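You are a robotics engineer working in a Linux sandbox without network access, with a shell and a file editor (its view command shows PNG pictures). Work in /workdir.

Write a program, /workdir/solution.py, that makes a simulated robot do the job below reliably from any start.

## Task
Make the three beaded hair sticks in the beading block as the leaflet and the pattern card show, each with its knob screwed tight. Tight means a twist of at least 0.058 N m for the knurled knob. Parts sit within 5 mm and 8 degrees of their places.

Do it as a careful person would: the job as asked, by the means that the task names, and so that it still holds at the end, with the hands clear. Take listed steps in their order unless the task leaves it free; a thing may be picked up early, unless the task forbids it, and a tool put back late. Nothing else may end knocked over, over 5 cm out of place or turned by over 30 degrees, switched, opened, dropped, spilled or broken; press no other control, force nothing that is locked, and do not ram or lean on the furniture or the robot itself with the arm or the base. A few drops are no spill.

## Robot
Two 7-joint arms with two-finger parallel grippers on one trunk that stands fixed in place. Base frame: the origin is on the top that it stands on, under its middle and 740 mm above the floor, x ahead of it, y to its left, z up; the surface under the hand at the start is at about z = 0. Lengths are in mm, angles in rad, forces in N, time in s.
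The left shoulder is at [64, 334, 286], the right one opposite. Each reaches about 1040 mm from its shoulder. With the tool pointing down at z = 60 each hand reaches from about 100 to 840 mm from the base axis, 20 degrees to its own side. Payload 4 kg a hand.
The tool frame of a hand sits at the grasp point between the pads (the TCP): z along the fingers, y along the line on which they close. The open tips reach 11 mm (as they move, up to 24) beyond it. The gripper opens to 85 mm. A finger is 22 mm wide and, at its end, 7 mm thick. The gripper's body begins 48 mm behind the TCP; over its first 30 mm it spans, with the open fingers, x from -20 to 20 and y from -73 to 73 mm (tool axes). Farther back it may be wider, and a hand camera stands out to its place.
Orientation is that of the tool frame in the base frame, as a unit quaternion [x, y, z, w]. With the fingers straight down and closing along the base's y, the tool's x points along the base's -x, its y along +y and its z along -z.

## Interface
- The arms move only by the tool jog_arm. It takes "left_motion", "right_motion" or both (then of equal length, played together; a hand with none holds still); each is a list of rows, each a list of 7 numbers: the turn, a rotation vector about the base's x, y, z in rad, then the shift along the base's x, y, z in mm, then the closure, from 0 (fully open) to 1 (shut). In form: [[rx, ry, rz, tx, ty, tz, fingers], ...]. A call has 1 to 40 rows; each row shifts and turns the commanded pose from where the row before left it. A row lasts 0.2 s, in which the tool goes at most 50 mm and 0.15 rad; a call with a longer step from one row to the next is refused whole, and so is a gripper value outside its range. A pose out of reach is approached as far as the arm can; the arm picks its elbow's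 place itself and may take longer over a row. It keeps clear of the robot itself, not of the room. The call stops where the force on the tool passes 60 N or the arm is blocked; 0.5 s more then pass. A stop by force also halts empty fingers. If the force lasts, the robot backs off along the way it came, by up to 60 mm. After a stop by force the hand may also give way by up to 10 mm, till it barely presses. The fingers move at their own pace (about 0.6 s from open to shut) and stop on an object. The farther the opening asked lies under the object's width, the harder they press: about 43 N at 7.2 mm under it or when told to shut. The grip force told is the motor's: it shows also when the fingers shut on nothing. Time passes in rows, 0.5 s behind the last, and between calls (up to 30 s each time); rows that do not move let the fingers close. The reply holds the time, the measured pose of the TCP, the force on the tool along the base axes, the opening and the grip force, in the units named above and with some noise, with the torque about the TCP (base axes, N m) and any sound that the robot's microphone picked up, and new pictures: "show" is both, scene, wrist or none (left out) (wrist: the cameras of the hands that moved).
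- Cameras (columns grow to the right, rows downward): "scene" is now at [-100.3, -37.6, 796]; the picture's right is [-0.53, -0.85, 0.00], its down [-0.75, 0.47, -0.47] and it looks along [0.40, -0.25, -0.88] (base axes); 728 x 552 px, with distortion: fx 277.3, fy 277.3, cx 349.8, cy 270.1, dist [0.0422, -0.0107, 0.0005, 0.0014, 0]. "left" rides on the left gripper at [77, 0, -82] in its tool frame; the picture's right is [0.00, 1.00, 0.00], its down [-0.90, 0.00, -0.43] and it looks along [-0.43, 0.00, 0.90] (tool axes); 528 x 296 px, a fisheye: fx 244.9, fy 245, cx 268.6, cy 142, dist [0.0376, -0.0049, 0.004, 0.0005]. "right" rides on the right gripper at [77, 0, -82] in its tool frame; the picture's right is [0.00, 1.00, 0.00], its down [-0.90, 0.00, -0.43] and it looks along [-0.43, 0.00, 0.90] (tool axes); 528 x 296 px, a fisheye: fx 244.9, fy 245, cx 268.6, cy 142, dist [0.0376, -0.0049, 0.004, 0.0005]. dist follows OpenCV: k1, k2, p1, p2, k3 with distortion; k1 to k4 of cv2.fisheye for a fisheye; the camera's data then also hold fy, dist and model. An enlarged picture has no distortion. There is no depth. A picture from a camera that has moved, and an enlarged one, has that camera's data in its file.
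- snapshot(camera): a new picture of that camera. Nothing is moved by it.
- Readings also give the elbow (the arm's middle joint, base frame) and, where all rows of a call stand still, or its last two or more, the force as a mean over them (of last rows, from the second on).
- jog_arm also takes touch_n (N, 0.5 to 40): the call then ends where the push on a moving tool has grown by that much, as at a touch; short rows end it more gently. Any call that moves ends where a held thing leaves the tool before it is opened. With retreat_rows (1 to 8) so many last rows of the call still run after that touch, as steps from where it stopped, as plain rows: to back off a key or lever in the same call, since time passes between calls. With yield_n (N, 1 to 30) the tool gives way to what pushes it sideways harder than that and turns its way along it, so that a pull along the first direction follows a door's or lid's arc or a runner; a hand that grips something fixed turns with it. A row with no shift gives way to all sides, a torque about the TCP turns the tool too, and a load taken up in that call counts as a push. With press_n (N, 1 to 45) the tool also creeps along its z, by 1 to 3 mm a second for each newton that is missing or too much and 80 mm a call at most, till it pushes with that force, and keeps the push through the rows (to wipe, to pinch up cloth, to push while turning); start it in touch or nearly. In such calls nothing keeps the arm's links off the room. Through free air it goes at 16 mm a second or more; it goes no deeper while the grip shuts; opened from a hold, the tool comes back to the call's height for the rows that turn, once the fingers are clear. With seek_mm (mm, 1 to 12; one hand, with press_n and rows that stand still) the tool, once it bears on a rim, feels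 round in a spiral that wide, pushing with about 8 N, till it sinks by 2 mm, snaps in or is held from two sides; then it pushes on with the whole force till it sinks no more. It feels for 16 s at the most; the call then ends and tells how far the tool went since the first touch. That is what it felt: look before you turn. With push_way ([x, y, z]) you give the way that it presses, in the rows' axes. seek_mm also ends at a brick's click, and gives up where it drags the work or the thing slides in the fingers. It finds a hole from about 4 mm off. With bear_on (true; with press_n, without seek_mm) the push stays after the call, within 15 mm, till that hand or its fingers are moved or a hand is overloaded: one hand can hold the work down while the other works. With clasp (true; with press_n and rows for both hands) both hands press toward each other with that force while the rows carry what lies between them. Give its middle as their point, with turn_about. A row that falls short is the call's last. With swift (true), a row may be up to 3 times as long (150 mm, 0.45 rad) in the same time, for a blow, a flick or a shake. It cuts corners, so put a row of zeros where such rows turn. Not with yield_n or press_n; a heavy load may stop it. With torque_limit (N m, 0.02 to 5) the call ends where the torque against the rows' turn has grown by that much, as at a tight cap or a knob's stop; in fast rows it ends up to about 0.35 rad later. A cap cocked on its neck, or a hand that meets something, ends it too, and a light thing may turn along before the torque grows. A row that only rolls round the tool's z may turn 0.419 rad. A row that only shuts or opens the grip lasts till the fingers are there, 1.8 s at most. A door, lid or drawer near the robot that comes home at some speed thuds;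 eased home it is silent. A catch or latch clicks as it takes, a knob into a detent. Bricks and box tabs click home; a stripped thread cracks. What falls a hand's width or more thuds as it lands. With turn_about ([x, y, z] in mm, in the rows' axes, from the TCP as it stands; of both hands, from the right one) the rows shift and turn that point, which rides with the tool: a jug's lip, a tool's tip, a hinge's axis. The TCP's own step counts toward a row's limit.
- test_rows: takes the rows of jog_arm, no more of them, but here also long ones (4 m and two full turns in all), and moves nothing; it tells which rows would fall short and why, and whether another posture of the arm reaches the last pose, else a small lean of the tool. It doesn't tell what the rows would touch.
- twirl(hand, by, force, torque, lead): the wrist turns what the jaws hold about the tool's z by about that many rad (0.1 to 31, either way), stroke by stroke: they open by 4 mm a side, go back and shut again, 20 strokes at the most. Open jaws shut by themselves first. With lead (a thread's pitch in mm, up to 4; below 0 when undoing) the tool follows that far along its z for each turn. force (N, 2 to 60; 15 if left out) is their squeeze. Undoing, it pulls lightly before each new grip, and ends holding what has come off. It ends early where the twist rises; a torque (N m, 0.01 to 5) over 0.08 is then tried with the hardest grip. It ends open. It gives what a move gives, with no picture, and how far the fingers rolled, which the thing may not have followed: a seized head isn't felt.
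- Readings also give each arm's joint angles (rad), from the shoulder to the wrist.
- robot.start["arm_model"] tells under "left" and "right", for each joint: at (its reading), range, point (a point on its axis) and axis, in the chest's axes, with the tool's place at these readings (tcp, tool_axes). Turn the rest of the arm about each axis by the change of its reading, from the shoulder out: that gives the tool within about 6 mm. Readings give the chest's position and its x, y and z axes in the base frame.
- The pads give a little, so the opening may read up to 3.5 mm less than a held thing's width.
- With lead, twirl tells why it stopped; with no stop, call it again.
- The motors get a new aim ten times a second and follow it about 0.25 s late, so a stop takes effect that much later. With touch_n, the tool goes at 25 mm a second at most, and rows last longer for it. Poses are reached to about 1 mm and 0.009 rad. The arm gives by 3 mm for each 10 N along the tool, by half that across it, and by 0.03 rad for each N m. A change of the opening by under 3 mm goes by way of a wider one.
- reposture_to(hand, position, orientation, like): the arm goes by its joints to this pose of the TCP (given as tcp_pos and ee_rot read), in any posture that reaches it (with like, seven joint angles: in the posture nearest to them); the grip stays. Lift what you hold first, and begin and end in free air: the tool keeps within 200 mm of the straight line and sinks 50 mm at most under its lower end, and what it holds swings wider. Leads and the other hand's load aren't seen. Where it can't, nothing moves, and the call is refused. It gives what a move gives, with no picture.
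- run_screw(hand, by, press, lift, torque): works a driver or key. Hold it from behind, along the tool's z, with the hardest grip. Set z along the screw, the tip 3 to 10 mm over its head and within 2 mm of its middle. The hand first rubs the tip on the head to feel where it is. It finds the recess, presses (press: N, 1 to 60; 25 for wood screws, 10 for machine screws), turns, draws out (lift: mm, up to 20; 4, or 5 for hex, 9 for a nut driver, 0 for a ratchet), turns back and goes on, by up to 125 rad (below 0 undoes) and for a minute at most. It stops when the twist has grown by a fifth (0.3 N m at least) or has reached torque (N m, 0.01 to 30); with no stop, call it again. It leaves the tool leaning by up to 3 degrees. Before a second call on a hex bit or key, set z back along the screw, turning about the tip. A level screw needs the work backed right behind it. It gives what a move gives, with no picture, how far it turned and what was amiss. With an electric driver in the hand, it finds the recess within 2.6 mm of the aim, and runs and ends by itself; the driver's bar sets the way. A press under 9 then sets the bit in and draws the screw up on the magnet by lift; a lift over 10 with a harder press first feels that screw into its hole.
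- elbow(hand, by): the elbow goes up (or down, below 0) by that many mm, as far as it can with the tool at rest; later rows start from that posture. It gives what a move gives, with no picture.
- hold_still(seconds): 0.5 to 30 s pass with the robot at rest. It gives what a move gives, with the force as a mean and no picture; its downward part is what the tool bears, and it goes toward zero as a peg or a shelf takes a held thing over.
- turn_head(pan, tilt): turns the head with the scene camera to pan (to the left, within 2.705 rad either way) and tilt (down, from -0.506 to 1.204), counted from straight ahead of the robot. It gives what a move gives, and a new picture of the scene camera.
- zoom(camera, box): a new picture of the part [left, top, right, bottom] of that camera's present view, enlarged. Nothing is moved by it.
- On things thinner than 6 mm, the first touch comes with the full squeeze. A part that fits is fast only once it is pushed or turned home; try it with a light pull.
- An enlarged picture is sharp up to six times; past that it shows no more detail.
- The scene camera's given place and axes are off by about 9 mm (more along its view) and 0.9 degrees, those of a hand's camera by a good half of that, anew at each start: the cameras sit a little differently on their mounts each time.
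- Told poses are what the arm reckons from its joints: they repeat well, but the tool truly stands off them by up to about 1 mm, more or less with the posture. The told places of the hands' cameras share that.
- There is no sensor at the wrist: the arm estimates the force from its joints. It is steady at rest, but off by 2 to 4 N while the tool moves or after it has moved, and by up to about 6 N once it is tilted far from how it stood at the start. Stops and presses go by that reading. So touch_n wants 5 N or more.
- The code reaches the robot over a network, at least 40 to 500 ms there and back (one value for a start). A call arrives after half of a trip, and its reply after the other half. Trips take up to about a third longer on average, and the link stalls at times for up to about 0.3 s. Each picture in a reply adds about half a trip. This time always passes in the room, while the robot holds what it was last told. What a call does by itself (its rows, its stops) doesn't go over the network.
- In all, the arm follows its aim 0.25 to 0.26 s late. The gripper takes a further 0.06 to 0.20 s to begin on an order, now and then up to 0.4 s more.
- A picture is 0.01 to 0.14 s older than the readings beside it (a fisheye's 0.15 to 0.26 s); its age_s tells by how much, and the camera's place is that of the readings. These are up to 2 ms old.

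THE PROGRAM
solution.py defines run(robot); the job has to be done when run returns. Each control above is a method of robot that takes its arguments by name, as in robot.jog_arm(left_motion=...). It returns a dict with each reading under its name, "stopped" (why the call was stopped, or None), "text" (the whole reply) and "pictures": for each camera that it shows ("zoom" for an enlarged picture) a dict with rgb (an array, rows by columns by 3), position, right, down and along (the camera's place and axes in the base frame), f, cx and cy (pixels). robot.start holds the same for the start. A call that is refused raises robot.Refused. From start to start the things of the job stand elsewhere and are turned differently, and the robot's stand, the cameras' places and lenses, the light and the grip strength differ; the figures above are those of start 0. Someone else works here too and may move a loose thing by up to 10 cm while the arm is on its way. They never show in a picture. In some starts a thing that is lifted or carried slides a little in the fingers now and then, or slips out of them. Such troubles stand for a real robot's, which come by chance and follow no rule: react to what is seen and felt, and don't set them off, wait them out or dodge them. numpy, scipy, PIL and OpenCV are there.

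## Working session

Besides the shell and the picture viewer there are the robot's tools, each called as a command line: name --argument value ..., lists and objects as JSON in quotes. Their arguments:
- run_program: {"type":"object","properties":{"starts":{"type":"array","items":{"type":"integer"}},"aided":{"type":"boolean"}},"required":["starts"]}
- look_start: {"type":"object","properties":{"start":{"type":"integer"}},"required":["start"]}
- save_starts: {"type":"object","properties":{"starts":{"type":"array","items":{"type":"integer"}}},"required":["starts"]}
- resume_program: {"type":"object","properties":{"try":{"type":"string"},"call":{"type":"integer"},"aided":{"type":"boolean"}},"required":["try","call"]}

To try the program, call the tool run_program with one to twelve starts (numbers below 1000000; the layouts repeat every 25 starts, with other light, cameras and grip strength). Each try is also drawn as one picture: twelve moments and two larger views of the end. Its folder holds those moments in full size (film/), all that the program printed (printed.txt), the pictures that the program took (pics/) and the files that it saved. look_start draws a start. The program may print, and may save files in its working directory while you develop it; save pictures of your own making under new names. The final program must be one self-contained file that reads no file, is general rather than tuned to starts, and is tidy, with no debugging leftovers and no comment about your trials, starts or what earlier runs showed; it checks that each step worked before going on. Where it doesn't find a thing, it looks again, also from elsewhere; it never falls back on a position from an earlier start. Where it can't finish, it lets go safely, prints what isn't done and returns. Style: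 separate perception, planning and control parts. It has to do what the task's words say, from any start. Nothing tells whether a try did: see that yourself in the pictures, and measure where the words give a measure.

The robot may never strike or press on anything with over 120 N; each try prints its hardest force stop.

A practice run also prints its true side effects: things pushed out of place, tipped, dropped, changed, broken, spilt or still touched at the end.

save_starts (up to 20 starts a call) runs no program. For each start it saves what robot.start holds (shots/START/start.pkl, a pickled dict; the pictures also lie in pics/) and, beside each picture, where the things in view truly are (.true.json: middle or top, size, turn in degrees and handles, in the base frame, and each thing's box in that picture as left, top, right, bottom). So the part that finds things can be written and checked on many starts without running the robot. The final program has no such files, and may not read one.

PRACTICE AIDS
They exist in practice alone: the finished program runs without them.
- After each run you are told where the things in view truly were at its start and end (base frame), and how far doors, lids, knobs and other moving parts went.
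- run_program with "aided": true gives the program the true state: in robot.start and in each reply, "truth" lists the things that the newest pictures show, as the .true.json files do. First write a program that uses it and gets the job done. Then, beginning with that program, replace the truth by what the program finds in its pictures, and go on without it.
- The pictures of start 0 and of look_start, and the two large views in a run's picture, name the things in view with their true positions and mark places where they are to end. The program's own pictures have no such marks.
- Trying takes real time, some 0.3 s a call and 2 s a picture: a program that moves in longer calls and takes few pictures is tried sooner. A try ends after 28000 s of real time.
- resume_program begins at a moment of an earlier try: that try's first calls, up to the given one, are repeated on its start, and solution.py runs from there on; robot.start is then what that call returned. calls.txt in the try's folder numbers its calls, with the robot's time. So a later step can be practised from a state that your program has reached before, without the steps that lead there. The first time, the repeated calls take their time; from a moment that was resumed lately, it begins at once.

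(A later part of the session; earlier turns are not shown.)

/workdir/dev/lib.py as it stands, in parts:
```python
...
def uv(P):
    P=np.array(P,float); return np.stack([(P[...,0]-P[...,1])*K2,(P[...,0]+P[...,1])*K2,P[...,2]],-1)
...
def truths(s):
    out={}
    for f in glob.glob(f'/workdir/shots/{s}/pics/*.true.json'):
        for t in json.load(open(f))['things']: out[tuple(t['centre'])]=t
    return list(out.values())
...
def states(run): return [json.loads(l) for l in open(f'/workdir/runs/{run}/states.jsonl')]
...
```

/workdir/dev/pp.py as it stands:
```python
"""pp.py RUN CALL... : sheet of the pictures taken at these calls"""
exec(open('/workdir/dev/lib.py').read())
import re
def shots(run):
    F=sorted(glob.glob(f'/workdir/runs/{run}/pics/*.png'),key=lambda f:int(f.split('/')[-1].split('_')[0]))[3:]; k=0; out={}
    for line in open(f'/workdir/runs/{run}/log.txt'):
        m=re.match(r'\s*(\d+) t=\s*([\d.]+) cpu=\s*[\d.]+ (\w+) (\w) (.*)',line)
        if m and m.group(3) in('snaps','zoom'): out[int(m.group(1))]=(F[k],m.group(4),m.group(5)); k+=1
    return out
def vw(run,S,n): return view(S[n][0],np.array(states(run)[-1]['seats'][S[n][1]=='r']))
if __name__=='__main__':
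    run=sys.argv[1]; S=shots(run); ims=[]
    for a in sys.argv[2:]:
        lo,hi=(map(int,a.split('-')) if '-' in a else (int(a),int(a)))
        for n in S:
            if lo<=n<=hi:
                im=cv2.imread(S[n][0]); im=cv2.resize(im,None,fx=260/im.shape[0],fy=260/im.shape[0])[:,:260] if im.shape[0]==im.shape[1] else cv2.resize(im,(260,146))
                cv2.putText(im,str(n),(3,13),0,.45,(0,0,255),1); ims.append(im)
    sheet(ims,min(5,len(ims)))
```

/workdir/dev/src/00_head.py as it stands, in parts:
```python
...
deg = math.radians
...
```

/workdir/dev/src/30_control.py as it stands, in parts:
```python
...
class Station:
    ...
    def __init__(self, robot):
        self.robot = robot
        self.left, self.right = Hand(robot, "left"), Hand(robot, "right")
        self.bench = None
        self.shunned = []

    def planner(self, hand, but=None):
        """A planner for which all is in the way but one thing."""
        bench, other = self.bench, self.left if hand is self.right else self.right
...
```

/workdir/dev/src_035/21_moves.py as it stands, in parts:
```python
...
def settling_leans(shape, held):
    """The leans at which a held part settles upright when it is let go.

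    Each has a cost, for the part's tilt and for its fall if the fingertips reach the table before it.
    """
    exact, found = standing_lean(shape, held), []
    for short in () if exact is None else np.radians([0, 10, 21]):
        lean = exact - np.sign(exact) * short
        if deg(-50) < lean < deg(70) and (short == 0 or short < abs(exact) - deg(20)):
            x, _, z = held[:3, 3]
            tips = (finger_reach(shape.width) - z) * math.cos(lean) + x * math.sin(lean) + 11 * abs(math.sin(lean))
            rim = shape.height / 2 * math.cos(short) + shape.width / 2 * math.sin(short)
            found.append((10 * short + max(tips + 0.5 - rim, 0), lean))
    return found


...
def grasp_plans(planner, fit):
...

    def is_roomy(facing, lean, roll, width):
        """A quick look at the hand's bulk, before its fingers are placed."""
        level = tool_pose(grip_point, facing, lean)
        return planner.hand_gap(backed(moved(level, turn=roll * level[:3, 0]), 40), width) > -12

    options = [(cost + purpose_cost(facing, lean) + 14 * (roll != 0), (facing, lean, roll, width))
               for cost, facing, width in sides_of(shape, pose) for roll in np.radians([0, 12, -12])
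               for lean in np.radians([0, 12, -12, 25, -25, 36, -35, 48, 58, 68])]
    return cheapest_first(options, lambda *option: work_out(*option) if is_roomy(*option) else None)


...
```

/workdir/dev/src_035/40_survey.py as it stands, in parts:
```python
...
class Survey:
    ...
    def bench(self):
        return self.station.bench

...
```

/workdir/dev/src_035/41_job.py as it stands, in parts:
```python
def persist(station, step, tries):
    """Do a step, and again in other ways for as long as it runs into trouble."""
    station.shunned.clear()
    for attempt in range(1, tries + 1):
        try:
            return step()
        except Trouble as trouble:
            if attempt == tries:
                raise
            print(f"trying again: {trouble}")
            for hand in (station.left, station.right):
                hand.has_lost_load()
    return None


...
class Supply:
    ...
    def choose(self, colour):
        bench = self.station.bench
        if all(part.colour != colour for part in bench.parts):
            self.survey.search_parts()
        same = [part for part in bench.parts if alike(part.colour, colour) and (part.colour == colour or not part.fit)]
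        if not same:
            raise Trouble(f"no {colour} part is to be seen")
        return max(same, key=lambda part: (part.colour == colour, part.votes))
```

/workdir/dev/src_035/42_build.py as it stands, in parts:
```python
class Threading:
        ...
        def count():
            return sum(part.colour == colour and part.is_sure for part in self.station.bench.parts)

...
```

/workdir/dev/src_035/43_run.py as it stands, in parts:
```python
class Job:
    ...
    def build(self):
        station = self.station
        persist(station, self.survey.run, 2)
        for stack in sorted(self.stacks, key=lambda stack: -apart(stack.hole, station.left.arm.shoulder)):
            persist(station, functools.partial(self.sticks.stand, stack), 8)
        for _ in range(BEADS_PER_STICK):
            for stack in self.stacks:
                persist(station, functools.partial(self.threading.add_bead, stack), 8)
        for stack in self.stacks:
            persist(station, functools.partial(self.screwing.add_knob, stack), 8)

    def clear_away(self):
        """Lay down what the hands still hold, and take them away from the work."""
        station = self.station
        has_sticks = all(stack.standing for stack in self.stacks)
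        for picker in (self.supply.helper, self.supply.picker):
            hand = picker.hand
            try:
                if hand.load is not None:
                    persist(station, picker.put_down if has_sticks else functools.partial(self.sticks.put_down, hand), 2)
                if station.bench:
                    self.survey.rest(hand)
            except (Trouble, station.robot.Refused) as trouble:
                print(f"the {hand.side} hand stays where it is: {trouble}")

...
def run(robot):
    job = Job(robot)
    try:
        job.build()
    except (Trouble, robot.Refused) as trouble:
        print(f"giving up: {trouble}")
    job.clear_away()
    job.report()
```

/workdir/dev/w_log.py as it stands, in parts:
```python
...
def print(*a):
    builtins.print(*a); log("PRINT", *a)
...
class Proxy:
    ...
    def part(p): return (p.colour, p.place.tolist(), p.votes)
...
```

```bash
cd /workdir; sed -n 905,985p runs/035_start30/log.txt | grep -v "hold_\|test_" | cut -c1-170; python - <<'EOF'
exec(open('/workdir/dev/lib.py').read())
for s in states('035_start30')[-4:-1]: print(s['call'],[(c,uv(p).round().tolist(),v) for c,p,v in s['parts']])
# true parts: range in the block's frame
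P=[]
for s in range(20):
    T=truths(s); blk=[t for t in T if 'block' in t['name']]
    P+=[uv(t['centre']) for t in T if 'bead' in t['name'] and 'block' not in t['name'] and 'mat' not in t['name'] or 'knob' in t['name']]
P=np.array(P); print(len(P),P.min(0),P.max(0)); print(np.sort(P[:,1])[:12])
EOF
```

```text
 741 t=1222.8 cpu= 0.0 jog_a l [1] [495.1  33.7 258. ] o=27.9 g=0 F=[ 0.2 -0.6 -1.8] open_to<reach<add_knob
 742 t=1224.3 cpu= 0.0 jog_a l [4] [501.1 -10.7 108.3] o=27.9 g=0 F=[ 1.1 -3.  -1.6] glide<reach<add_knob
 743 t=1226.4 cpu= 0.0 jog_a l [7, 10] [504.  -33.5  85.5] o=27.9 g=0 F=[ 0.  -1.  -1.8] feel_to<add_knob
 744 t=1230.9 cpu= 0.2 repos r [] [613.8 -44.  189.3] o=13.3 g=30 F=[ 0.9 -0.7  0. ] q=[-0.44, 0.3, -0.12, 1.93, 0.09, 0.93, 0.02] dq=0.02 reach<come_over<screw_on<add_kn
DROP carry
 745 t=1232.1 cpu= 0.0 jog_a r [1] [614.4 -43.8 189.7] o=19.2 g=0 F=[0.8 0.3 0.1] reach<come_over<screw_on<add_knob
 746 t=1233.3 cpu= 0.0 jog_a r [1] [614.4 -43.8 189.7] o=0.0 g=22 F=[ 0.6  0.4 -0.3] reach<come_over<screw_on<add_knob
 747 t=1234.2 cpu= 0.0 jog_a l [2] [502.3 -10.9 108.9] o=27.9 g=0 F=[-0.6 -2.3 -1.7] glide<add_knob
 749 t=1238.5 cpu= 0.0 repos r [] [ 549.8 -189.2  239.6] o=0.0 g=22 F=[-2.3 -1.  -0.1] q=[-1.29, 0.16, 0.01, 2.08, -0.48, 1.23, -0.82] dq=0.01 reach<go_to<rest<add_knob
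 750 t=1239.9 cpu= 0.0 jog_a r [1] [ 549.9 -189.2  239.5] o=60.1 g=0 F=[-3.  -1.   0.4] open_to<reach<go_to<rest<add_knob
 751 t=1241.8 cpu= 0.0 jog_a l [7] [495.6  33.7 257.4] o=27.9 g=0 F=[ 0.1 -2.5 -1.7] glide<add_knob
PRINT trying again: the right hand was stopped: stopped (right hand): the held thing left the tool; the commanded pose is now the measured one
 752 t=1246.2 cpu= 0.0 repos l [] [-19.9 211.1 450.1] o=27.9 g=0 F=[ 1.8 -2.2 -1.6] q=[1.08, -0.3, -0.03, 1.64, -0.01, 1.8, -0.33] dq=0.07 reach<go_to<rest<go_for<fetch<a
 753 t=1247.3 cpu= 0.0 jog_a l [1] [-19.9 211.1 450.1] o=60.1 g=0 F=[ 2.1 -2.6 -0.5] open_to<reach<go_to<rest<go_for<fetch<add_knob
 754 t=1250.9 cpu= 0.2 repos r [] [ 307.4 -395.5  176.3] o=60.1 g=0 F=[-0.1 -0.5 -0.7] q=[-2.11, 0.44, 0.06, 1.99, 0.02, 1.33, 0.06] dq=0.06 reach<take<go_for<fetch<add_k
 756 t=1252.2 cpu= 0.0 jog_a r [1] [ 307.5 -395.5  176.3] o=27.9 g=0 F=[ 0.4  0.1 -0.5] open_to<reach<take<go_for<fetch<add_knob
 758 t=1253.3 cpu= 0.0 zoom r [[226, 38, 314, 126]] close_up<examine<take<go_for<fetch<add_knob
      * is_shown (np.False_, 'brass', 0.19, 'white', array([ 282.9, -311.2,    7. ]), 'TRUE knurled knob [ 499.2 -226.3    7. ] tilt 88 yaw 152.0')
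      * measure_part ('brass', array([ 282.4, -301.3,    7.1]), None, 'TRUE knurled knob [ 499.2 -226.3    7. ] tilt 88 yaw 152.0')
 759 t=1254.3 cpu= 0.2 jog_a r [1] [ 307.5 -395.5  176.3] o=27.9 g=0 F=[ 0.9  0.  -0.5] glide<examine<take<go_for<fetch<add_knob
 761 t=1255.5 cpu= 0.0 snaps r [] look<examine<take<go_for<fetch<add_knob
 762 t=1255.5 cpu= 0.0 zoom r [[159, 0, 380, 221]] close_up<examine<take<go_for<fetch<add_knob
PRINT trying again: the brass part is not where it was
 764 t=1257.8 cpu= 0.0 jog_a r [3] [ 236.5 -452.1  196.9] o=27.9 g=0 F=[-2.5 -0.5  0.7] glide<reach<take<go_for<fetch<add_knob
 766 t=1258.9 cpu= 0.0 zoom r [[226, 44, 314, 132]] close_up<examine<take<go_for<fetch<add_knob
      * is_shown (np.False_, 'brass', 0.14, 'brass', array([ 220.3, -386.1,    7. ]), 'TRUE knurled knob [ 499.2 -226.3    7. ] tilt 88 yaw 152.0')
      * measure_part ('brass', array([ 220.5, -395.8,    7. ]), None, 'TRUE knurled knob [ 499.2 -226.3    7. ] tilt 88 yaw 152.0')
 767 t=1260.7 cpu= 0.2 jog_a r [1] [ 235.3 -452.1  196.9] o=27.9 g=0 F=[-2.   0.7  0.6] glide<examine<take<go_for<fetch<add_knob
 769 t=1261.7 cpu= 0.0 snaps r [] look<examine<take<go_for<fetch<add_knob
 770 t=1261.7 cpu= 0.0 zoom r [[162, 0, 378, 216]] close_up<examine<take<go_for<fetch<add_knob
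PRINT trying again: the brass part is not where it was
 771 t=1264.1 cpu= 0.1 repos r [] [ 142.8 -410.2  207.1] o=27.9 g=0 F=[-0.1 -0.2  0.2] q=[-2.74, 0.01, 0.17, 2.21, -0.0, 0.92, 0.3] dq=0.17 reach<take<go_for<fetch<add_kn
 774 t=1265.2 cpu= 0.0 zoom r [[226, 52, 314, 140]] close_up<examine<take<go_for<fetch<add_knob
      * is_shown (np.False_, 'brass', 0.06, 'brass', array([ 139.2, -409.5,    7. ]), 'TRUE knurled knob [ 499.2 -226.3    7. ] tilt 88 yaw 152.0')
      * measure_part ('brass', array([ 142.8, -410.6,    7. ]), None, 'TRUE knurled knob [ 499.2 -226.3    7. ] tilt 88 yaw 152.0')
 775 t=1266.3 cpu= 0.2 jog_a r [1] [ 143.  -410.5  207. ] o=27.9 g=0 F=[-0.4  0.6 -0.5] glide<examine<take<go_for<fetch<add_knob
 777 t=1267.4 cpu= 0.0 snaps r [] look<examine<take<go_for<fetch<add_knob
 778 t=1267.4 cpu= 0.0 zoom r [[163, 0, 376, 213]] close_up<examine<take<go_for<fetch<add_knob
PRINT trying again: the brass part is not where it was
 779 t=1272.9 cpu= 0.1 repos r [] [ 510.3 -219.1  349.6] o=27.9 g=0 F=[ 0.9 -0.1 -0.4] q=[-1.59, -0.2, -0.52, 1.87, -0.1, 1.45, -1.27] dq=0.02 reach<go_to<visit<scan_tabl
 780 t=1274.2 cpu= 0.0 jog_a r [1] [ 510.1 -219.2  350. ] o=85.2 g=0 F=[ 0.1 -0.1 -1.2] open_to<reach<go_to<visit<scan_table<search_parts<choose<go_for<fetch
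 782 t=1275.3 cpu= 0.0 snaps r [] look<scan<scan_table<search_parts<choose<go_for<fetch<add_knob
 783 t=1275.3 cpu= 0.0 zoom r [[85, 0, 274, 189]] scan<scan_table<search_parts<choose<go_for<fetch<add_knob
 784 t=1275.3 cpu= 0.0 zoom r [[253, 0, 442, 189]] scan<scan_table<search_parts<choose<go_for<fetch<add_knob
 785 t=1279.4 cpu= 0.0 repos r [] [ 860.8 -218.7  349.4] o=85.2 g=0 F=[-0.7  0.9 -2.2] q=[-0.83, 0.72, 0.02, 0.67, -0.02, 1.75, -1.52] dq=0.02 reach<go_to<visit<scan_tabl
 787 t=1280.4 cpu= 0.0 snaps r [] look<scan<scan_table<search_parts<choose<go_for<fetch<add_knob
 788 t=1280.4 cpu= 0.0 zoom r [[85, 0, 274, 189]] scan<scan_table<search_parts<choose<go_for<fetch<add_knob
 789 t=1280.4 cpu= 0.0 zoom r [[253, 0, 442, 189]] scan<scan_table<search_parts<choose<go_for<fetch<add_knob
 790 t=1289.7 cpu= 0.0 repos r [] [860.  -48.9 350.3] o=85.2 g=0 F=[-1.  -0.5 -0.2] q=[-0.56, 0.78, -0.05, 0.55, 0.04, 1.81, 1.32] dq=0.05 reach<go_to<visit<scan_table<se
 792 t=1290.8 cpu= 0.0 snaps r [] look<scan<scan_table<search_parts<choose<go_for<fetch<add_knob
 793 t=1290.8 cpu= 0.0 zoom r [[85, 0, 274, 189]] scan<scan_table<search_parts<choose<go_for<fetch<add_knob
 794 t=1290.8 cpu= 0.0 zoom r [[253, 0, 442, 189]] scan<scan_table<search_parts<choose<go_for<fetch<add_knob
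 795 t=1295.1 cpu= 0.0 repos r [] [510.  -49.4 350.4] o=85.2 g=0 F=[-1.   0.8 -2.7] q=[-0.31, -0.09, -0.06, 1.8, -0.0, 1.43, 1.03] dq=0.06 reach<go_to<visit<scan_table<se
 797 t=1296.2 cpu= 0.0 snaps r [] look<scan<scan_table<search_parts<choose<go_for<fetch<add_knob
 798 t=1296.2 cpu= 0.0 zoom r [[85, 0, 274, 189]] scan<scan_table<search_parts<choose<go_for<fetch<add_knob
 799 t=1296.2 cpu= 0.0 zoom r [[253, 0, 442, 189]] scan<scan_table<search_parts<choose<go_for<fetch<add_knob
 801 t=1298.7 cpu= 0.0 jog_a r [1] [509.9 -49.4 350.1] o=27.6 g=0 F=[-0.4  1.2 -1.7] open_to<reach<take<go_for<fetch<add_knob
 802 t=1300.7 cpu= 0.0 jog_a r [7] [ 542.5 -186.1  196.6] o=27.6 g=0 F=[-0.7 -1.3  0.2] glide<reach<take<go_for<fetch<add_knob
 804 t=1301.8 cpu= 0.0 zoom r [[225, 43, 313, 131]] close_up<examine<take<go_for<fetch<add_knob
      * is_shown (True, 'brass', 0.73, 'brass', array([ 499.7, -226.8,    7. ]), 'TRUE knurled knob [ 499.2 -226.3    7. ] tilt 88 yaw 152.0')
      * measure_part ('brass', array([ 501.1, -226.1,    7.1]), ('brass', 'q=0.82 at=[ 499.7 -226.8    7. ] axis=[0.42, 0.91, 0.0]'), 'TRUE knurled knob [ 499.2 -226.3   
 805 t=1307.1 cpu= 0.6 repos r [] [ 535.9 -209.4  194.7] o=27.6 g=0 F=[-0.8 -0.9 -0.5] q=[-0.72, 0.19, 0.07, 2.08, 0.07, 1.08, 1.88] dq=0.07 reach<take<go_for<fetch<add_k
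 807 t=1308.5 cpu= 0.0 jog_a r [1] [ 535.9 -209.4  194.8] o=28.9 g=0 F=[-0.7 -1.2 -0.3] open_to<reach<take<go_for<fetch<add_knob
 808 t=1309.7 cpu= 0.0 jog_a r [3] [ 513.3 -217.7   82.1] o=28.9 g=0 F=[-0.4 -0.5 -0.9] glide<reach<take<go_for<fetch<add_knob
557 [('brass', [801.0, -248.0, 7.0], 9), ('brass', [630.0, 36.0, 7.0], 8), ('brass', [564.0, 51.0, 7.0], 8), ('white', [821.0, -89.0, 17.0], 2), ('white', [821.0, -137.0, 17.0], 2), ('brass', [282.0, -301.0, 7.0], 1)]
646 [('brass', [630.0, 36.0, 7.0], 8), ('brass', [564.0, 51.0, 7.0], 8), ('white', [821.0, -89.0, 17.0], 2), ('white', [821.0, -137.0, 17.0], 2), ('brass', [282.0, -301.0, 7.0], 1)]
719 [('brass', [564.0, 51.0, 7.0], 8), ('white', [821.0, -89.0, 17.0], 2), ('white', [821.0, -137.0, 17.0], 2), ('brass', [282.0, -301.0, 7.0], 1)]
260 [ 282.14 -257.39    5.  ] [951.77 149.2   16.  ]
[-257.39 -256.68 -255.27 -253.85 -252.44 -252.44 -252.44 -250.32 -248.9  -248.19 -247.49 -247.49]
```

```bash
cd /workdir; python - <<'EOF'
def sub(f,a,b,n=1):
    s=open('dev/src/'+f).read(); assert s.count(a)==n,(f,a,s.count(a)); open('dev/src/'+f,'w').write(s.replace(a,b))
sub('21_moves.py','deg(-50) < lean < deg(70)','deg(-50) < lean < deg(61)')
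sub('21_moves.py','36, -35, 48, 58, 68]','36, -35, 48, 58]')
sub('41_job.py','''        if all(part.colour != colour for part in bench.parts):
''','''        if not any(part.colour == colour and (part.votes > 1 or part.fit) for part in bench.parts):
''')
sub('43_run.py','self.threading.add_bead, stack), 8)','self.threading.add_bead, stack), 12)')
sub('43_run.py','self.screwing.add_knob, stack), 8)','self.screwing.add_knob, stack), 12)')
EOF
cat dev/mk.sh; wc -l dev/mock.py dev/mock_l.py; sed -n 1,200p dev/mock.py | cut -c1-220; cat dev/mock_l.py | cut -c1-220; ls dev/*.py
```

```text
#!/bin/bash
cd /workdir; cat "$@" > solution.py
python - <<'P'
import builtins,symtable
src=open('solution.py').read(); g={}; exec(compile(src,'s','exec'),g)
def walk(t):
    for s in t.get_symbols():
        if s.is_global() and s.is_referenced() and s.get_name() not in g and not hasattr(builtins,s.get_name()) and s.get_name()!='JOB' and t.get_name()!='top': print('undefined',s.get_name(),t.get_name())
    for c in t.get_children(): walk(c)
walk(symtable.symtable(src,'s','exec'))
P
   98 dev/mock.py
   98 dev/mock_l.py
  196 total
exec(open('/workdir/dev/lib.py').read())
import types, traceback
class Refused(Exception): pass
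class MockRobot:
    Refused=Refused
    def __init__(s):
        s.start=dict(START0); s.arm={k:Arm(START0,k) for k in('left','right')}; s.fine={k:Arm(START0,k) for k in('left','right')}
        for a in s.fine.values(): a.SWIVELS=np.arange(-1.5,1.5,.02)[:,None]
        s.q={k:np.array(START0['arm_model'][k]['at']) for k in s.arm}; s.pose={k:s.arm[k].place(s.q[k])[2][0] for k in s.arm}; s.open={k:85. for k in s.arm}; s.t=0; s.notes=[]
        s.start.update(s.reply()); s.start['pictures']={k:pic(f'/workdir/start0/pics/000_{k}') for k in s.arm}
        for k in s.arm:
            c=s.pose[k]@frame((77,0,-82),(0,1,0),(-.43,0,.9)); s.start['pictures'][k].update(position=c[:3,3],right=c[:3,0],along=c[:3,2])
    def reply(s):
        r={'stopped':None,'t':s.t}
        for k in s.arm: r.update({k+'_ee_rot':Rotation.from_matrix(s.pose[k][:3,:3]).as_quat(),k+'_tcp_pos':s.pose[k][:3,3].copy(),k+'_joint angles':s.q[k].copy(),k+'_opening':s.open[k],k+'_ft_force':np.zeros(3),k+'_gras
        return r
    def follow(s,k,rows):
        p,q,P=s.pose[k],s.q[k],[]
        for r in rows:
            g=moved(p,r[3:6],r[:3]); P+=between(p,g,40,.3); p=g
        a=s.fine[k]; J=a.postures(np.array(P)); ok=True
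        for i in range(len(P)):
            c=J[:,i]; d=np.sum((c-q)**2,1)+1e3*(a.slack(c).min(1)<0); q2=c[np.argmin(d)]; ok&=d.min()<4; q=q2
        return p,q,ok
    def jog_arm(s,left_motion=None,right_motion=None,**o):
        k='left' if left_motion else 'right'; rows=np.array(left_motion or right_motion); assert len(rows)<=40
        assert norm(rows[:,3:6],axis=1).max()<=50 and (norm(rows[:,:3],axis=1).max()<=.15 or np.abs(rows[:,:2]).max()<1e-6)
        s.pose[k],s.q[k],ok=s.follow(k,rows); s.open[k]=85*(1-rows[-1,6]) if rows[-1,6]<1 else s.width[k]; s.t+=.2*len(rows)+.8
        if not ok: s.notes.append('jog limit '+k)
        return s.reply()
    def test_rows(s,left_motion=None,right_motion=None):
        return {'text':'ok' if s.follow('left' if left_motion else 'right',np.array(left_motion or right_motion))[2] else 'short'}
    def reposture_to(s,hand,position,orientation,like):
        s.t+=1.5+3*np.abs(np.array(like)-s.q[hand]).max(); s.q[hand]=np.array(like); p=np.eye(4); p[:3,:3]=Rotation.from_quat(orientation).as_matrix(); p[:3,3]=position; s.pose[hand]=p; return s.reply()
    def hold_still(s,seconds): return s.reply()
    def twirl(s,**k): s.open['right']=21; return {**s.reply(),'stopped':'twist'}
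    width={'left':12,'right':14}
def load_bench(s):
    d=pickle.load(open(f'/workdir/dev/bench{s}.pkl','rb'))
    b=Bench(d['block'],[Stack(*x) for x in d['stacks']],[Board(*x) for x in d['boards']],Mat(d['mat']),[Part(*x) for x in d['parts'] if x[2]>2 or (x[0]=='brass' and x[2]>1)],[Stick(*x) for x in d['sticks']])
    b.cradle=[x.cradle() for x in b.sticks]; return b
TRUE={}
def true_fit(part,mat):
    if part not in TRUE:
        z=MAT_HEIGHT*(mat.inside(part.place)>0); sh=part.shape; rng=np.random.default_rng(int(part.place[0]*10))
        lying=rng.random()<LYING and part.votes<100
        TRUE[part]=Fit(sh,frame(at_height(part.place,z+sh.width/2),UP,heading(rng.random()*6.28)) if lying else frame(at_height(part.place,z+sh.height/2),heading(rng.random()*6.28)),1,1)
    return TRUE[part]
LYING=0
def measure_part(part,views,mat): return part.colour,true_fit(part,mat)
def measure_stick(st,views): return st.pose if uv(st.pose[:3,3])[0]>215 else frame(W(191.5,min((-32,-80,-128),key=lambda v:abs(v-uv(st.pose[:3,3])[1])),20),UP,W(1,0,0))
def measure_held(shape,e,tool,view): return Fit(shape,e,1,1)
def measure_held_stick(e,tool,views): return Fit(STICK,e,1,1)
def measure_tip(view,hole,bare): return at_height(hole,tip_height(hole))+(3,-3,0)
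Hand._picture=lambda s,*a,**k: types.SimpleNamespace(told=s.pose@CAMERA_MOUNT,eye=(s.pose@CAMERA_MOUNT)[:3,3])
Hand.enlarge=lambda s,*a: s._picture()
Hand.look=lambda s: s._picture()
Survey.note_parts_around=lambda *a:None
Threading.is_on_pin=lambda *a:True
def locate(shape,guesses,views,reach): return Fit(shape,guesses[0][0],1,1)
def is_shown(*a): return True
def measure_gap(*a): return 0
Screwing.resists_pull=lambda s:True
def _grip(s,least,most): s.robot.width[s.side]=most; s.jog([[0,0,0,0,0,0,1]]); return True
Hand.grip=_grip
_reach=Station.reach; TRACE=[]
def reach(s,hand,plans,stage=0,but=None):
    t=time.time(); t0=s.robot.t; who=sys._getframe(1).f_code.co_name
    try: p=_reach(s,hand,plans,stage,but)
    except Blocked: TRACE.append(f'{who}:BLOCKED[{time.time()-t:.1f}]'); raise
    e=p.way[-1] if who!='insert' else p.way[2]; pl=s.planner(hand,but)
    lean=math.degrees(math.atan2(e[2,0],-e[2,2])); face=math.degrees(wrap(azimuth(e[:3,0]*math.cos(deg(lean))+e[:3,2]*math.sin(deg(lean)))-azimuth(s.bench.block[:3,0])))
    TRACE.append(f'{who}:f{face:.0f} l{lean:.0f} c{p.cost:.0f} g{pl.hand_gap(e,p.opening):.0f} z{e[2,3]:.0f} {s.robot.t-t0:.0f}s'+(f' [cpu{time.time()-t:.1f}]' if time.time()-t>1.5 else ''))
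    return p
Station.reach=reach
_persist=persist
def persist(station,step,tries):
    TRACE.clear(); name=getattr(step,'func',step).__name__; st=getattr(step,'args',[None])[0]; t0=station.robot.t; tag=''
    if name in('add_bead','add_knob'):
        c=st.wanted[st.beads] if name=='add_bead' else 'brass'; p=max([p for p in station.bench.parts if p.colour==c],key=lambda p:p.votes); tag=f'{c}@{uv(p.place)[:2].round().astype(int).tolist()}'
    try: return _persist(station,step,tries)
    finally:
        if VERBOSE or any('BLOCKED' in x for x in TRACE) or station.robot.notes: print(f'  {name} {st and round(uv(st.hole)[0])} {tag} {station.robot.t-t0:.0f}s |',' | '.join(TRACE),set(station.robot.notes) or '')
        station.robot.notes.clear()
VERBOSE=True
def simulate(b):
    robot=MockRobot(); job=Job(robot); job.station.bench=b
    def run():
        for h in(job.station.left,job.station.right): h.glide(moved(h.aim,40*UP)); job.survey.rest(h)
        list(job.survey.visit(job.station.left,Survey.HOLE_STATIONS['left'][-1:]))
    job.survey.run=run
    try: job.build()
    except Trouble as e: print('GAVE UP',e)
    job.clear_away(); return job
if __name__=='__main__':
    VERBOSE=sys.argv[1]=='v'
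    for s in map(int,sys.argv[2:]):
        t=time.time(); print('== layout',s); job=simulate(load_bench(s)); print('   sim',round(job.station.robot.t),'cpu',round(time.time()-t))
exec(open('/workdir/dev/lib.py').read())
import types, traceback
class Refused(Exception): pass
class MockRobot:
    Refused=Refused
    def __init__(s):
        s.start=dict(START0); s.arm={k:Arm(START0,k) for k in('left','right')}; s.fine={k:Arm(START0,k) for k in('left','right')}
        for a in s.fine.values(): a.SWIVELS=np.arange(-1.5,1.5,.02)[:,None]
        s.q={k:np.array(START0['arm_model'][k]['at']) for k in s.arm}; s.pose={k:s.arm[k].place(s.q[k])[2][0] for k in s.arm}; s.open={k:85. for k in s.arm}; s.t=0; s.notes=[]
        s.start.update(s.reply()); s.start['pictures']={k:pic(f'/workdir/start0/pics/000_{k}') for k in s.arm}
        for k in s.arm:
            c=s.pose[k]@frame((77,0,-82),(0,1,0),(-.43,0,.9)); s.start['pictures'][k].update(position=c[:3,3],right=c[:3,0],along=c[:3,2])
    def reply(s):
        r={'stopped':None,'t':s.t}
        for k in s.arm: r.update({k+'_ee_rot':Rotation.from_matrix(s.pose[k][:3,:3]).as_quat(),k+'_tcp_pos':s.pose[k][:3,3].copy(),k+'_joint angles':s.q[k].copy(),k+'_opening':s.open[k],k+'_ft_force':np.zeros(3),k+'_gras
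        return r
    def follow(s,k,rows):
        p,q,P=s.pose[k],s.q[k],[]
        for r in rows:
            g=moved(p,r[3:6],r[:3]); P+=between(p,g,40,.3); p=g
        a=s.fine[k]; J=a.postures(np.array(P)); ok=True
        for i in range(len(P)):
            c=J[:,i]; d=np.sum((c-q)**2,1)+1e3*(a.slack(c).min(1)<0); q2=c[np.argmin(d)]; ok&=d.min()<4; q=q2
        return p,q,ok
    def jog_arm(s,left_motion=None,right_motion=None,**o):
        k='left' if left_motion else 'right'; rows=np.array(left_motion or right_motion); assert len(rows)<=40
        assert norm(rows[:,3:6],axis=1).max()<=50 and (norm(rows[:,:3],axis=1).max()<=.15 or np.abs(rows[:,:2]).max()<1e-6)
        s.pose[k],s.q[k],ok=s.follow(k,rows); s.open[k]=85*(1-rows[-1,6]) if rows[-1,6]<1 else s.width[k]; s.t+=.2*len(rows)+.8
        if not ok: s.notes.append('jog limit '+k)
        return s.reply()
    def test_rows(s,left_motion=None,right_motion=None):
        return {'text':'ok' if s.follow('left' if left_motion else 'right',np.array(left_motion or right_motion))[2] else 'short'}
    def reposture_to(s,hand,position,orientation,like):
        s.t+=1.5+3*np.abs(np.array(like)-s.q[hand]).max(); s.q[hand]=np.array(like); p=np.eye(4); p[:3,:3]=Rotation.from_quat(orientation).as_matrix(); p[:3,3]=position; s.pose[hand]=p; return s.reply()
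    def hold_still(s,seconds): return s.reply()
    def twirl(s,**k): s.open['right']=21; return {**s.reply(),'stopped':'twist'}
    width={'left':12,'right':14}
def load_bench(s):
    d=pickle.load(open(f'/workdir/dev/bench{s}.pkl','rb'))
    b=Bench(d['block'],[Stack(*x) for x in d['stacks']],[Board(*x) for x in d['boards']],Mat(d['mat']),[Part(*x) for x in d['parts'] if x[2]>2 or (x[0]=='brass' and x[2]>1)],[Stick(*x) for x in d['sticks']])
    b.cradle=[x.cradle() for x in b.sticks]; return b
TRUE={}
def true_fit(part,mat):
    if part not in TRUE:
        z=MAT_HEIGHT*(mat.inside(part.place)>0); sh=part.shape; rng=np.random.default_rng(int(part.place[0]*10))
        lying=rng.random()<LYING and part.votes<100
        TRUE[part]=Fit(sh,frame(at_height(part.place,z+sh.width/2),UP,heading(rng.random()*6.28)) if lying else frame(at_height(part.place,z+sh.height/2),heading(rng.random()*6.28)),1,1)
    return TRUE[part]
LYING=0.4
def measure_part(part,views,mat): return part.colour,true_fit(part,mat)
def measure_stick(st,views): return frame(W(191.5,min((-32,-80,-128),key=lambda v:abs(v-uv(st.pose[:3,3])[1])),20),UP,W(1,0,0))
def measure_held(shape,e,tool,view): return Fit(shape,e,1,1)
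def measure_held_stick(e,tool,views): return Fit(STICK,e,1,1)
def measure_tip(view,hole,bare): return at_height(hole,tip_height(hole))+(3,-3,0)
Hand._picture=lambda s,*a,**k: types.SimpleNamespace(told=s.pose@CAMERA_MOUNT,eye=(s.pose@CAMERA_MOUNT)[:3,3])
Hand.enlarge=lambda s,*a: s._picture()
Hand.look=lambda s: s._picture()
Survey.note_parts_around=lambda *a:None
Threading.is_on_pin=lambda *a:True
def locate(shape,guesses,views,reach): return Fit(shape,guesses[0][0],1,1)
def is_shown(*a): return True
def measure_gap(*a): return 0
Screwing.resists_pull=lambda s:True
def _grip(s,least,most): s.robot.width[s.side]=most; s.jog([[0,0,0,0,0,0,1]]); return True
Hand.grip=_grip
_reach=Station.reach; TRACE=[]
def reach(s,hand,plans,stage=0,but=None):
    t=time.time(); t0=s.robot.t; who=sys._getframe(1).f_code.co_name
    try: p=_reach(s,hand,plans,stage,but)
    except Blocked: TRACE.append(f'{who}:BLOCKED[{time.time()-t:.1f}]'); raise
    e=p.way[-1] if who!='insert' else p.way[2]; pl=s.planner(hand,but)
    lean=math.degrees(math.atan2(e[2,0],-e[2,2])); face=math.degrees(wrap(azimuth(e[:3,0]*math.cos(deg(lean))+e[:3,2]*math.sin(deg(lean)))-azimuth(s.bench.block[:3,0])))
    TRACE.append(f'{who}:f{face:.0f} l{lean:.0f} c{p.cost:.0f} g{pl.hand_gap(e,p.opening):.0f} z{e[2,3]:.0f} {s.robot.t-t0:.0f}s'+(f' [cpu{time.time()-t:.1f}]' if time.time()-t>1.5 else ''))
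    return p
Station.reach=reach
_persist=persist
def persist(station,step,tries):
    TRACE.clear(); name=getattr(step,'func',step).__name__; st=getattr(step,'args',[None])[0]; t0=station.robot.t; tag=''
    if name in('add_bead','add_knob'):
        c=st.wanted[st.beads] if name=='add_bead' else 'brass'; p=max([p for p in station.bench.parts if p.colour==c],key=lambda p:p.votes); tag=f'{c}@{uv(p.place)[:2].round().astype(int).tolist()}'
    try: return _persist(station,step,tries)
    finally:
        if VERBOSE or any('BLOCKED' in x for x in TRACE) or station.robot.notes: print(f'  {name} {st and round(uv(st.hole)[0])} {tag} {station.robot.t-t0:.0f}s |',' | '.join(TRACE),set(station.robot.notes) or '')
        station.robot.notes.clear()
VERBOSE=True
def simulate(b):
    robot=MockRobot(); job=Job(robot); job.station.bench=b
    def run():
        for h in(job.station.left,job.station.right): h.glide(moved(h.aim,40*UP)); job.survey.rest(h)
        list(job.survey.visit(job.station.left,Survey.HOLE_STATIONS['left'][-1:]))
    job.survey.run=run
    try: job.build()
    except Trouble as e: print('GAVE UP',e)
    job.clear_away(); return job
if __name__=='__main__':
    VERBOSE=sys.argv[1]=='v'
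    for s in map(int,sys.argv[2:]):
        t=time.time(); print('== layout',s); job=simulate(load_bench(s)); print('   sim',round(job.station.robot.t),'cpu',round(time.time()-t))
dev/base.py
dev/cam.py
dev/e1.py
dev/e10.py
dev/e11.py
dev/e12.py
dev/e13.py
dev/e14.py
dev/e15.py
dev/e2.py
dev/e3.py
dev/e4.py
dev/e5.py
dev/e6.py
dev/e6b.py
dev/e7.py
dev/e8.py
dev/e9.py
dev/kin.py
dev/kinlib.py
dev/lib.py
dev/mkres.py
dev/mock.py
dev/mock_l.py
dev/mont.py
dev/pp.py
dev/sol_030.py
dev/start0.py
dev/t1.py
dev/t2.py
dev/t3.py
dev/t4.py
dev/t5.py
dev/t6.py
dev/t7.py
dev/t8.py
dev/t9.py
dev/t_39.py
dev/t_40.py
dev/t_6.py
dev/t_b.py
dev/t_back.py
dev/t_c.py
dev/t_cal.py
dev/t_cal2.py
dev/t_col.py
dev/t_cube.py
dev/t_cube2.py
dev/t_cube3.py
dev/t_edge.py
dev/t_feas.py
dev/t_g.py
dev/t_gap.py
dev/t_hand.py
dev/t_held.py
dev/t_hold.py
dev/t_hold2.py
dev/t_k2.py
dev/t_k3.py
dev/t_lay.py
dev/t_leaf.py
dev/t_lie.py
dev/t_m.py
dev/t_map.py
dev/t_mis.py
dev/t_mount.py
dev/t_mount2.py
dev/t_onblock.py
dev/t_pairs.py
dev/t_push.py
dev/t_relay.py
dev/t_relay2.py
dev/t_relay3.py
dev/t_rep.py
dev/t_rep2.py
dev/t_s.py
dev/t_sk.py
dev/t_sk2.py
dev/t_st.py
dev/t_sticks.py
dev/t_sv.py
dev/t_sv2.py
dev/t_sv3.py
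dev/t_tipfar.py
dev/t_tk.py
dev/tmp.py
dev/w_chk.py
dev/w_drop.py
dev/w_exp.py
dev/w_inj.py
dev/w_inj2.py
dev/w_log.py
dev/w_res.py
dev/w_stop.py
dev/w_survey.py
```

```bash
cd /workdir; (timeout 400 python dev/mock_l.py q 1 2 10 > /tmp/ml.txt 2>&1 &) ; cat dev/t_gap.py | cut -c1-200 | head -30; (SRC=src_035 timeout 100 python dev/t_gap.py > /tmp/g_old.txt 2>&1; timeout 100 python dev/t_gap.py > /tmp/g_new.txt 2>&1); paste /tmp/g_old.txt /tmp/g_new.txt | cut -c1-200 | tail -30; sleep 120; cat /tmp/ml.txt | cut -c1-260
```

```text
_p=open('/workdir/dev/pp.py').read(); exec(_p[:_p.index("if __name__")])
ims=[]
for run in['030_start0','030_start9','030_start12','026_start1','026_start17','026_start9']:
    S=shots(run); st=states(run)[-1]; b=bench_of(st); N=[n for n in S if 'find_knob' in S[n][2]]
    for n,m in zip(N[::2],N[1::2]):
        V=[vw(run,S,n),vw(run,S,m)]
        stack=min(b.stacks,key=lambda s:norm(V[1].project(s.tip)-V[1].size/2)); stack.beads=4
        guesses=[(frame(at_height(stack.hole,stack.seat+7.5+gap)),LEVEL+sliding(UP)) for gap in np.linspace(0,4.2,4)]
        f=locate(KNOB,guesses,V,10); axis=unit(f.place-at_height(stack.hole,40))
        f2=refine(KNOB,frame(f.place,z=axis),V,LEVEL+sliding(UP))
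        sh=KIT[stack.wanted[-1]]
        G=[(frame(f2.place-axis*(7.5+gap+sh.height/2),heading(spin),axis),LEVEL+sliding(UP)+turning(UP)*(not sh.is_round)) for gap in(0,2,4) for spin in np.arange(0,sh.pitch-.1,.2)]
        g=locate(sh,G,V,1)
        d=f2.place-g.place
        print(run[4:],n,'pre ' if 'run_down' in S[n][2] else 'post',stack.wanted[-1],'abs',round(f.place[2]-173.5,1),round(f2.place[2]-173.5,1),'rel',round(d@axis-7.5-sh.height/2,1),'off',round(norm(n
        ims.append(show(V[1],[f2,g],mm=20,out=200,text=str(n)))
sheet(ims[:21],7)
start0 609 pre  yellow abs 4.0 4.0 rel 3.6 off 0.5 q 0.65 0.55	start0 609 pre  yellow abs 4.0 4.0 rel 3.6 off 0.5 q 0.65 0.54
start0 627 post yellow abs 0.3 0.3 rel -0.3 off 0.5 q 0.56 0.52	start0 627 post yellow abs 0.3 0.3 rel -0.3 off 0.5 q 0.56 0.52
start0 673 pre  red abs 1.4 1.3 rel 0.3 off 1.6 q 0.28 0.14	start0 673 pre  red abs 1.4 1.3 rel 0.3 off 1.6 q 0.28 0.14
start0 741 pre  red abs 3.4 3.4 rel 3.4 off 0.5 q 0.47 0.33	start0 741 pre  red abs 3.4 3.4 rel 3.4 off 0.5 q 0.47 0.33
start0 759 post red abs -1.3 -1.4 rel -0.2 off 0.7 q 0.53 0.41	start0 759 post red abs -1.3 -1.4 rel -0.2 off 0.7 q 0.53 0.41
start0 972 pre  pink abs 3.5 3.5 rel 3.4 off 0.8 q 0.47 0.4	start0 972 pre  pink abs 3.5 3.5 rel 3.4 off 0.8 q 0.47 0.4
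start0 991 post pink abs 0.3 0.0 rel -0.0 off 0.9 q 0.49 0.38	start0 991 post pink abs 0.3 -0.0 rel -0.0 off 1.0 q 0.49 0.38
start9 593 pre  yellow abs 6.1 5.3 rel 1.9 off 1.1 q 0.52 0.45	start9 593 pre  yellow abs 6.1 5.3 rel 1.9 off 1.1 q 0.52 0.44
start9 612 post yellow abs 2.2 2.2 rel 0.2 off 0.5 q 0.58 0.58	start9 612 post yellow abs 2.2 2.2 rel 0.1 off 0.6 q 0.58 0.57
start9 648 pre  yellow abs 1.0 1.6 rel -0.9 off 0.3 q 0.52 0.5	start9 648 pre  yellow abs 1.0 1.6 rel -1.1 off 0.3 q 0.52 0.49
start9 667 post yellow abs 1.2 1.5 rel 0.6 off 1.7 q 0.51 0.42	start9 667 post yellow abs 1.2 1.4 rel 0.6 off 1.8 q 0.51 0.42
start9 745 pre  red abs 3.2 3.3 rel 2.7 off 0.3 q 0.48 0.38	start9 745 pre  red abs 3.2 3.3 rel 2.7 off 0.3 q 0.48 0.38
start9 763 post red abs -0.7 0.0 rel 0.7 off 0.3 q 0.58 0.54	start9 763 post red abs -0.7 0.0 rel 0.7 off 0.3 q 0.58 0.53
start9 819 pre  pink abs 3.9 3.7 rel 4.5 off 0.5 q 0.5 0.35	start9 819 pre  pink abs 3.9 3.7 rel 4.5 off 0.5 q 0.5 0.35
start9 838 post pink abs -0.3 -0.7 rel 0.1 off 0.5 q 0.5 0.36	start9 838 post pink abs -0.3 -0.7 rel 0.1 off 0.6 q 0.5 0.35
start12 556 pre  yellow abs 2.7 2.9 rel 3.6 off 0.4 q 0.59 0.55	start12 556 pre  yellow abs 2.7 2.9 rel 3.7 off 0.4 q 0.59 0.53
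start12 574 post yellow abs -0.0 -0.2 rel -0.3 off 0.4 q 0.62 0.58	start12 574 post yellow abs -0.0 -0.2 rel -0.2 off 0.4 q 0.62 0.57
start12 630 pre  red abs 2.4 2.5 rel 3.7 off 0.2 q 0.53 0.37	start12 630 pre  red abs 2.5 2.5 rel 3.7 off 0.2 q 0.53 0.37
start12 648 post red abs -1.7 -2.4 rel -0.6 off 1.0 q 0.49 0.35	start12 648 post red abs -1.7 -2.4 rel -0.7 off 1.0 q 0.49 0.34
start12 703 pre  pink abs 2.9 3.4 rel 4.0 off 0.3 q 0.6 0.39	start12 703 pre  pink abs 2.9 3.4 rel 4.0 off 0.3 q 0.6 0.39
start12 722 post pink abs -0.7 -0.4 rel 0.9 off 0.6 q 0.56 0.37	start12 722 post pink abs -0.7 -0.4 rel 0.9 off 0.6 q 0.56 0.37
start1 606 pre  yellow abs 4.8 4.8 rel 3.5 off 0.4 q 0.61 0.56	start1 606 pre  yellow abs 4.8 4.8 rel 3.8 off 0.4 q 0.61 0.55
start1 623 post yellow abs 0.6 0.5 rel -0.0 off 0.3 q 0.58 0.54	start1 623 post yellow abs 0.6 0.5 rel -0.0 off 0.3 q 0.58 0.52
start17 603 pre  yellow abs 4.2 4.2 rel 3.5 off 0.4 q 0.63 0.57	start17 603 pre  yellow abs 4.2 4.2 rel 3.4 off 0.5 q 0.63 0.57
start17 620 post yellow abs 0.1 0.1 rel -0.1 off 0.5 q 0.57 0.54	start17 620 post yellow abs 0.1 0.1 rel -0.1 off 0.5 q 0.57 0.54
start9 550 pre  yellow abs 4.7 4.7 rel 3.9 off 0.4 q 0.68 0.56	start9 550 pre  yellow abs 4.7 4.7 rel 3.9 off 0.4 q 0.68 0.56
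start9 586 pre  yellow abs 1.4 1.7 rel -0.6 off 0.8 q 0.6 0.55	start9 586 pre  yellow abs 1.4 1.7 rel -0.7 off 0.8 q 0.6 0.54
start9 623 pre  yellow abs 1.3 1.2 rel -0.3 off 0.6 q 0.57 0.53	start9 623 pre  yellow abs 1.3 1.2 rel -0.3 off 0.6 q 0.57 0.53
start9 641 post yellow abs 1.3 1.2 rel -0.3 off 0.6 q 0.62 0.55	start9 641 post yellow abs 1.3 1.2 rel -0.3 off 0.6 q 0.62 0.54
```

```bash
cd /workdir; for d in runs/022_* runs/030_* runs/035_*; do echo $d $(ls -l --time-style=+%H:%M $d/pics | awk 'NR>1{print $6}' | sort | sed -n '1p;$p') $(stat -c %y $d/calls.txt | cut -c12-16) $(wc -l < $d/calls.txt) $(ls $d/pics/*.png | wc -l); done; ls runs/035_start30; head -3 runs/035_start30/calls.txt; sleep 100; cat /tmp/ml.txt | cut -c1-260; pgrep -f mock_l
```

```text
runs/022_start10 00:00 00:00 00:00 53 28
runs/022_start11 00:00 00:00 00:00 53 28
runs/022_start4 00:00 00:00 00:00 55 28
runs/022_start5 00:00 00:00 00:00 53 28
runs/022_start6 00:00 00:00 00:00 53 28
runs/022_start7 00:00 00:00 00:00 53 28
runs/022_start8 00:00 00:00 00:00 78 50
runs/022_start9 00:00 00:00 00:00 52 28
runs/030_start0 00:00 00:00 00:00 1002 155
runs/030_start12 00:00 00:00 00:00 734 115
runs/030_start2 00:00 00:00 00:00 571 101
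runs/030_start9 00:00 00:00 00:00 850 124
runs/035_start28 00:00 00:00 00:00 854 132
runs/035_start29 00:00 00:00 00:00 1087 164
runs/035_start30 00:00 00:00 00:00 895 146
runs/035_start31 00:00 00:00 00:00 960 157
calls.txt
film
film.png
log.txt
pics
printed.txt
solution.py
states.jsonl
1 0.9 s jog_arm
2 1.9 s jog_arm
3 9.6 s reposture_to
== layout 1
   sim 1154 cpu 62
== layout 2
   sim 1202 cpu 77
== layout 10
   sim 1221 cpu 68
```

```bash
cd /workdir; python - <<'EOF'
def sub(f,a,b,n=1):
    s=open('dev/src/'+f).read(); assert s.count(a)==n,(f,a,s.count(a)); open('dev/src/'+f,'w').write(s.replace(a,b))
sub('30_control.py','''        self.shunned = []
''','''        self.shunned = []
        # What can end a step early; the last two come of pictures that make no sense.
        self.faults = (Trouble, robot.Refused, ValueError, cv2.error)
''')
sub('41_job.py','''        except Trouble as trouble:
            if attempt == tries:''','''        except station.faults as trouble:
            if attempt == tries:''')
sub('43_run.py','except (Trouble, station.robot.Refused) as trouble:','except station.faults as trouble:')
sub('43_run.py','except (Trouble, robot.Refused) as trouble:','except job.station.faults as trouble:')
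EOF
cp -r dev/src dev/src_036; dev/mk.sh dev/src/*.py dev/w_log.py; timeout 200 python dev/mock.py q 3 | cut -c1-200
```

```text
== layout 3
   sim 1011 cpu 66
```

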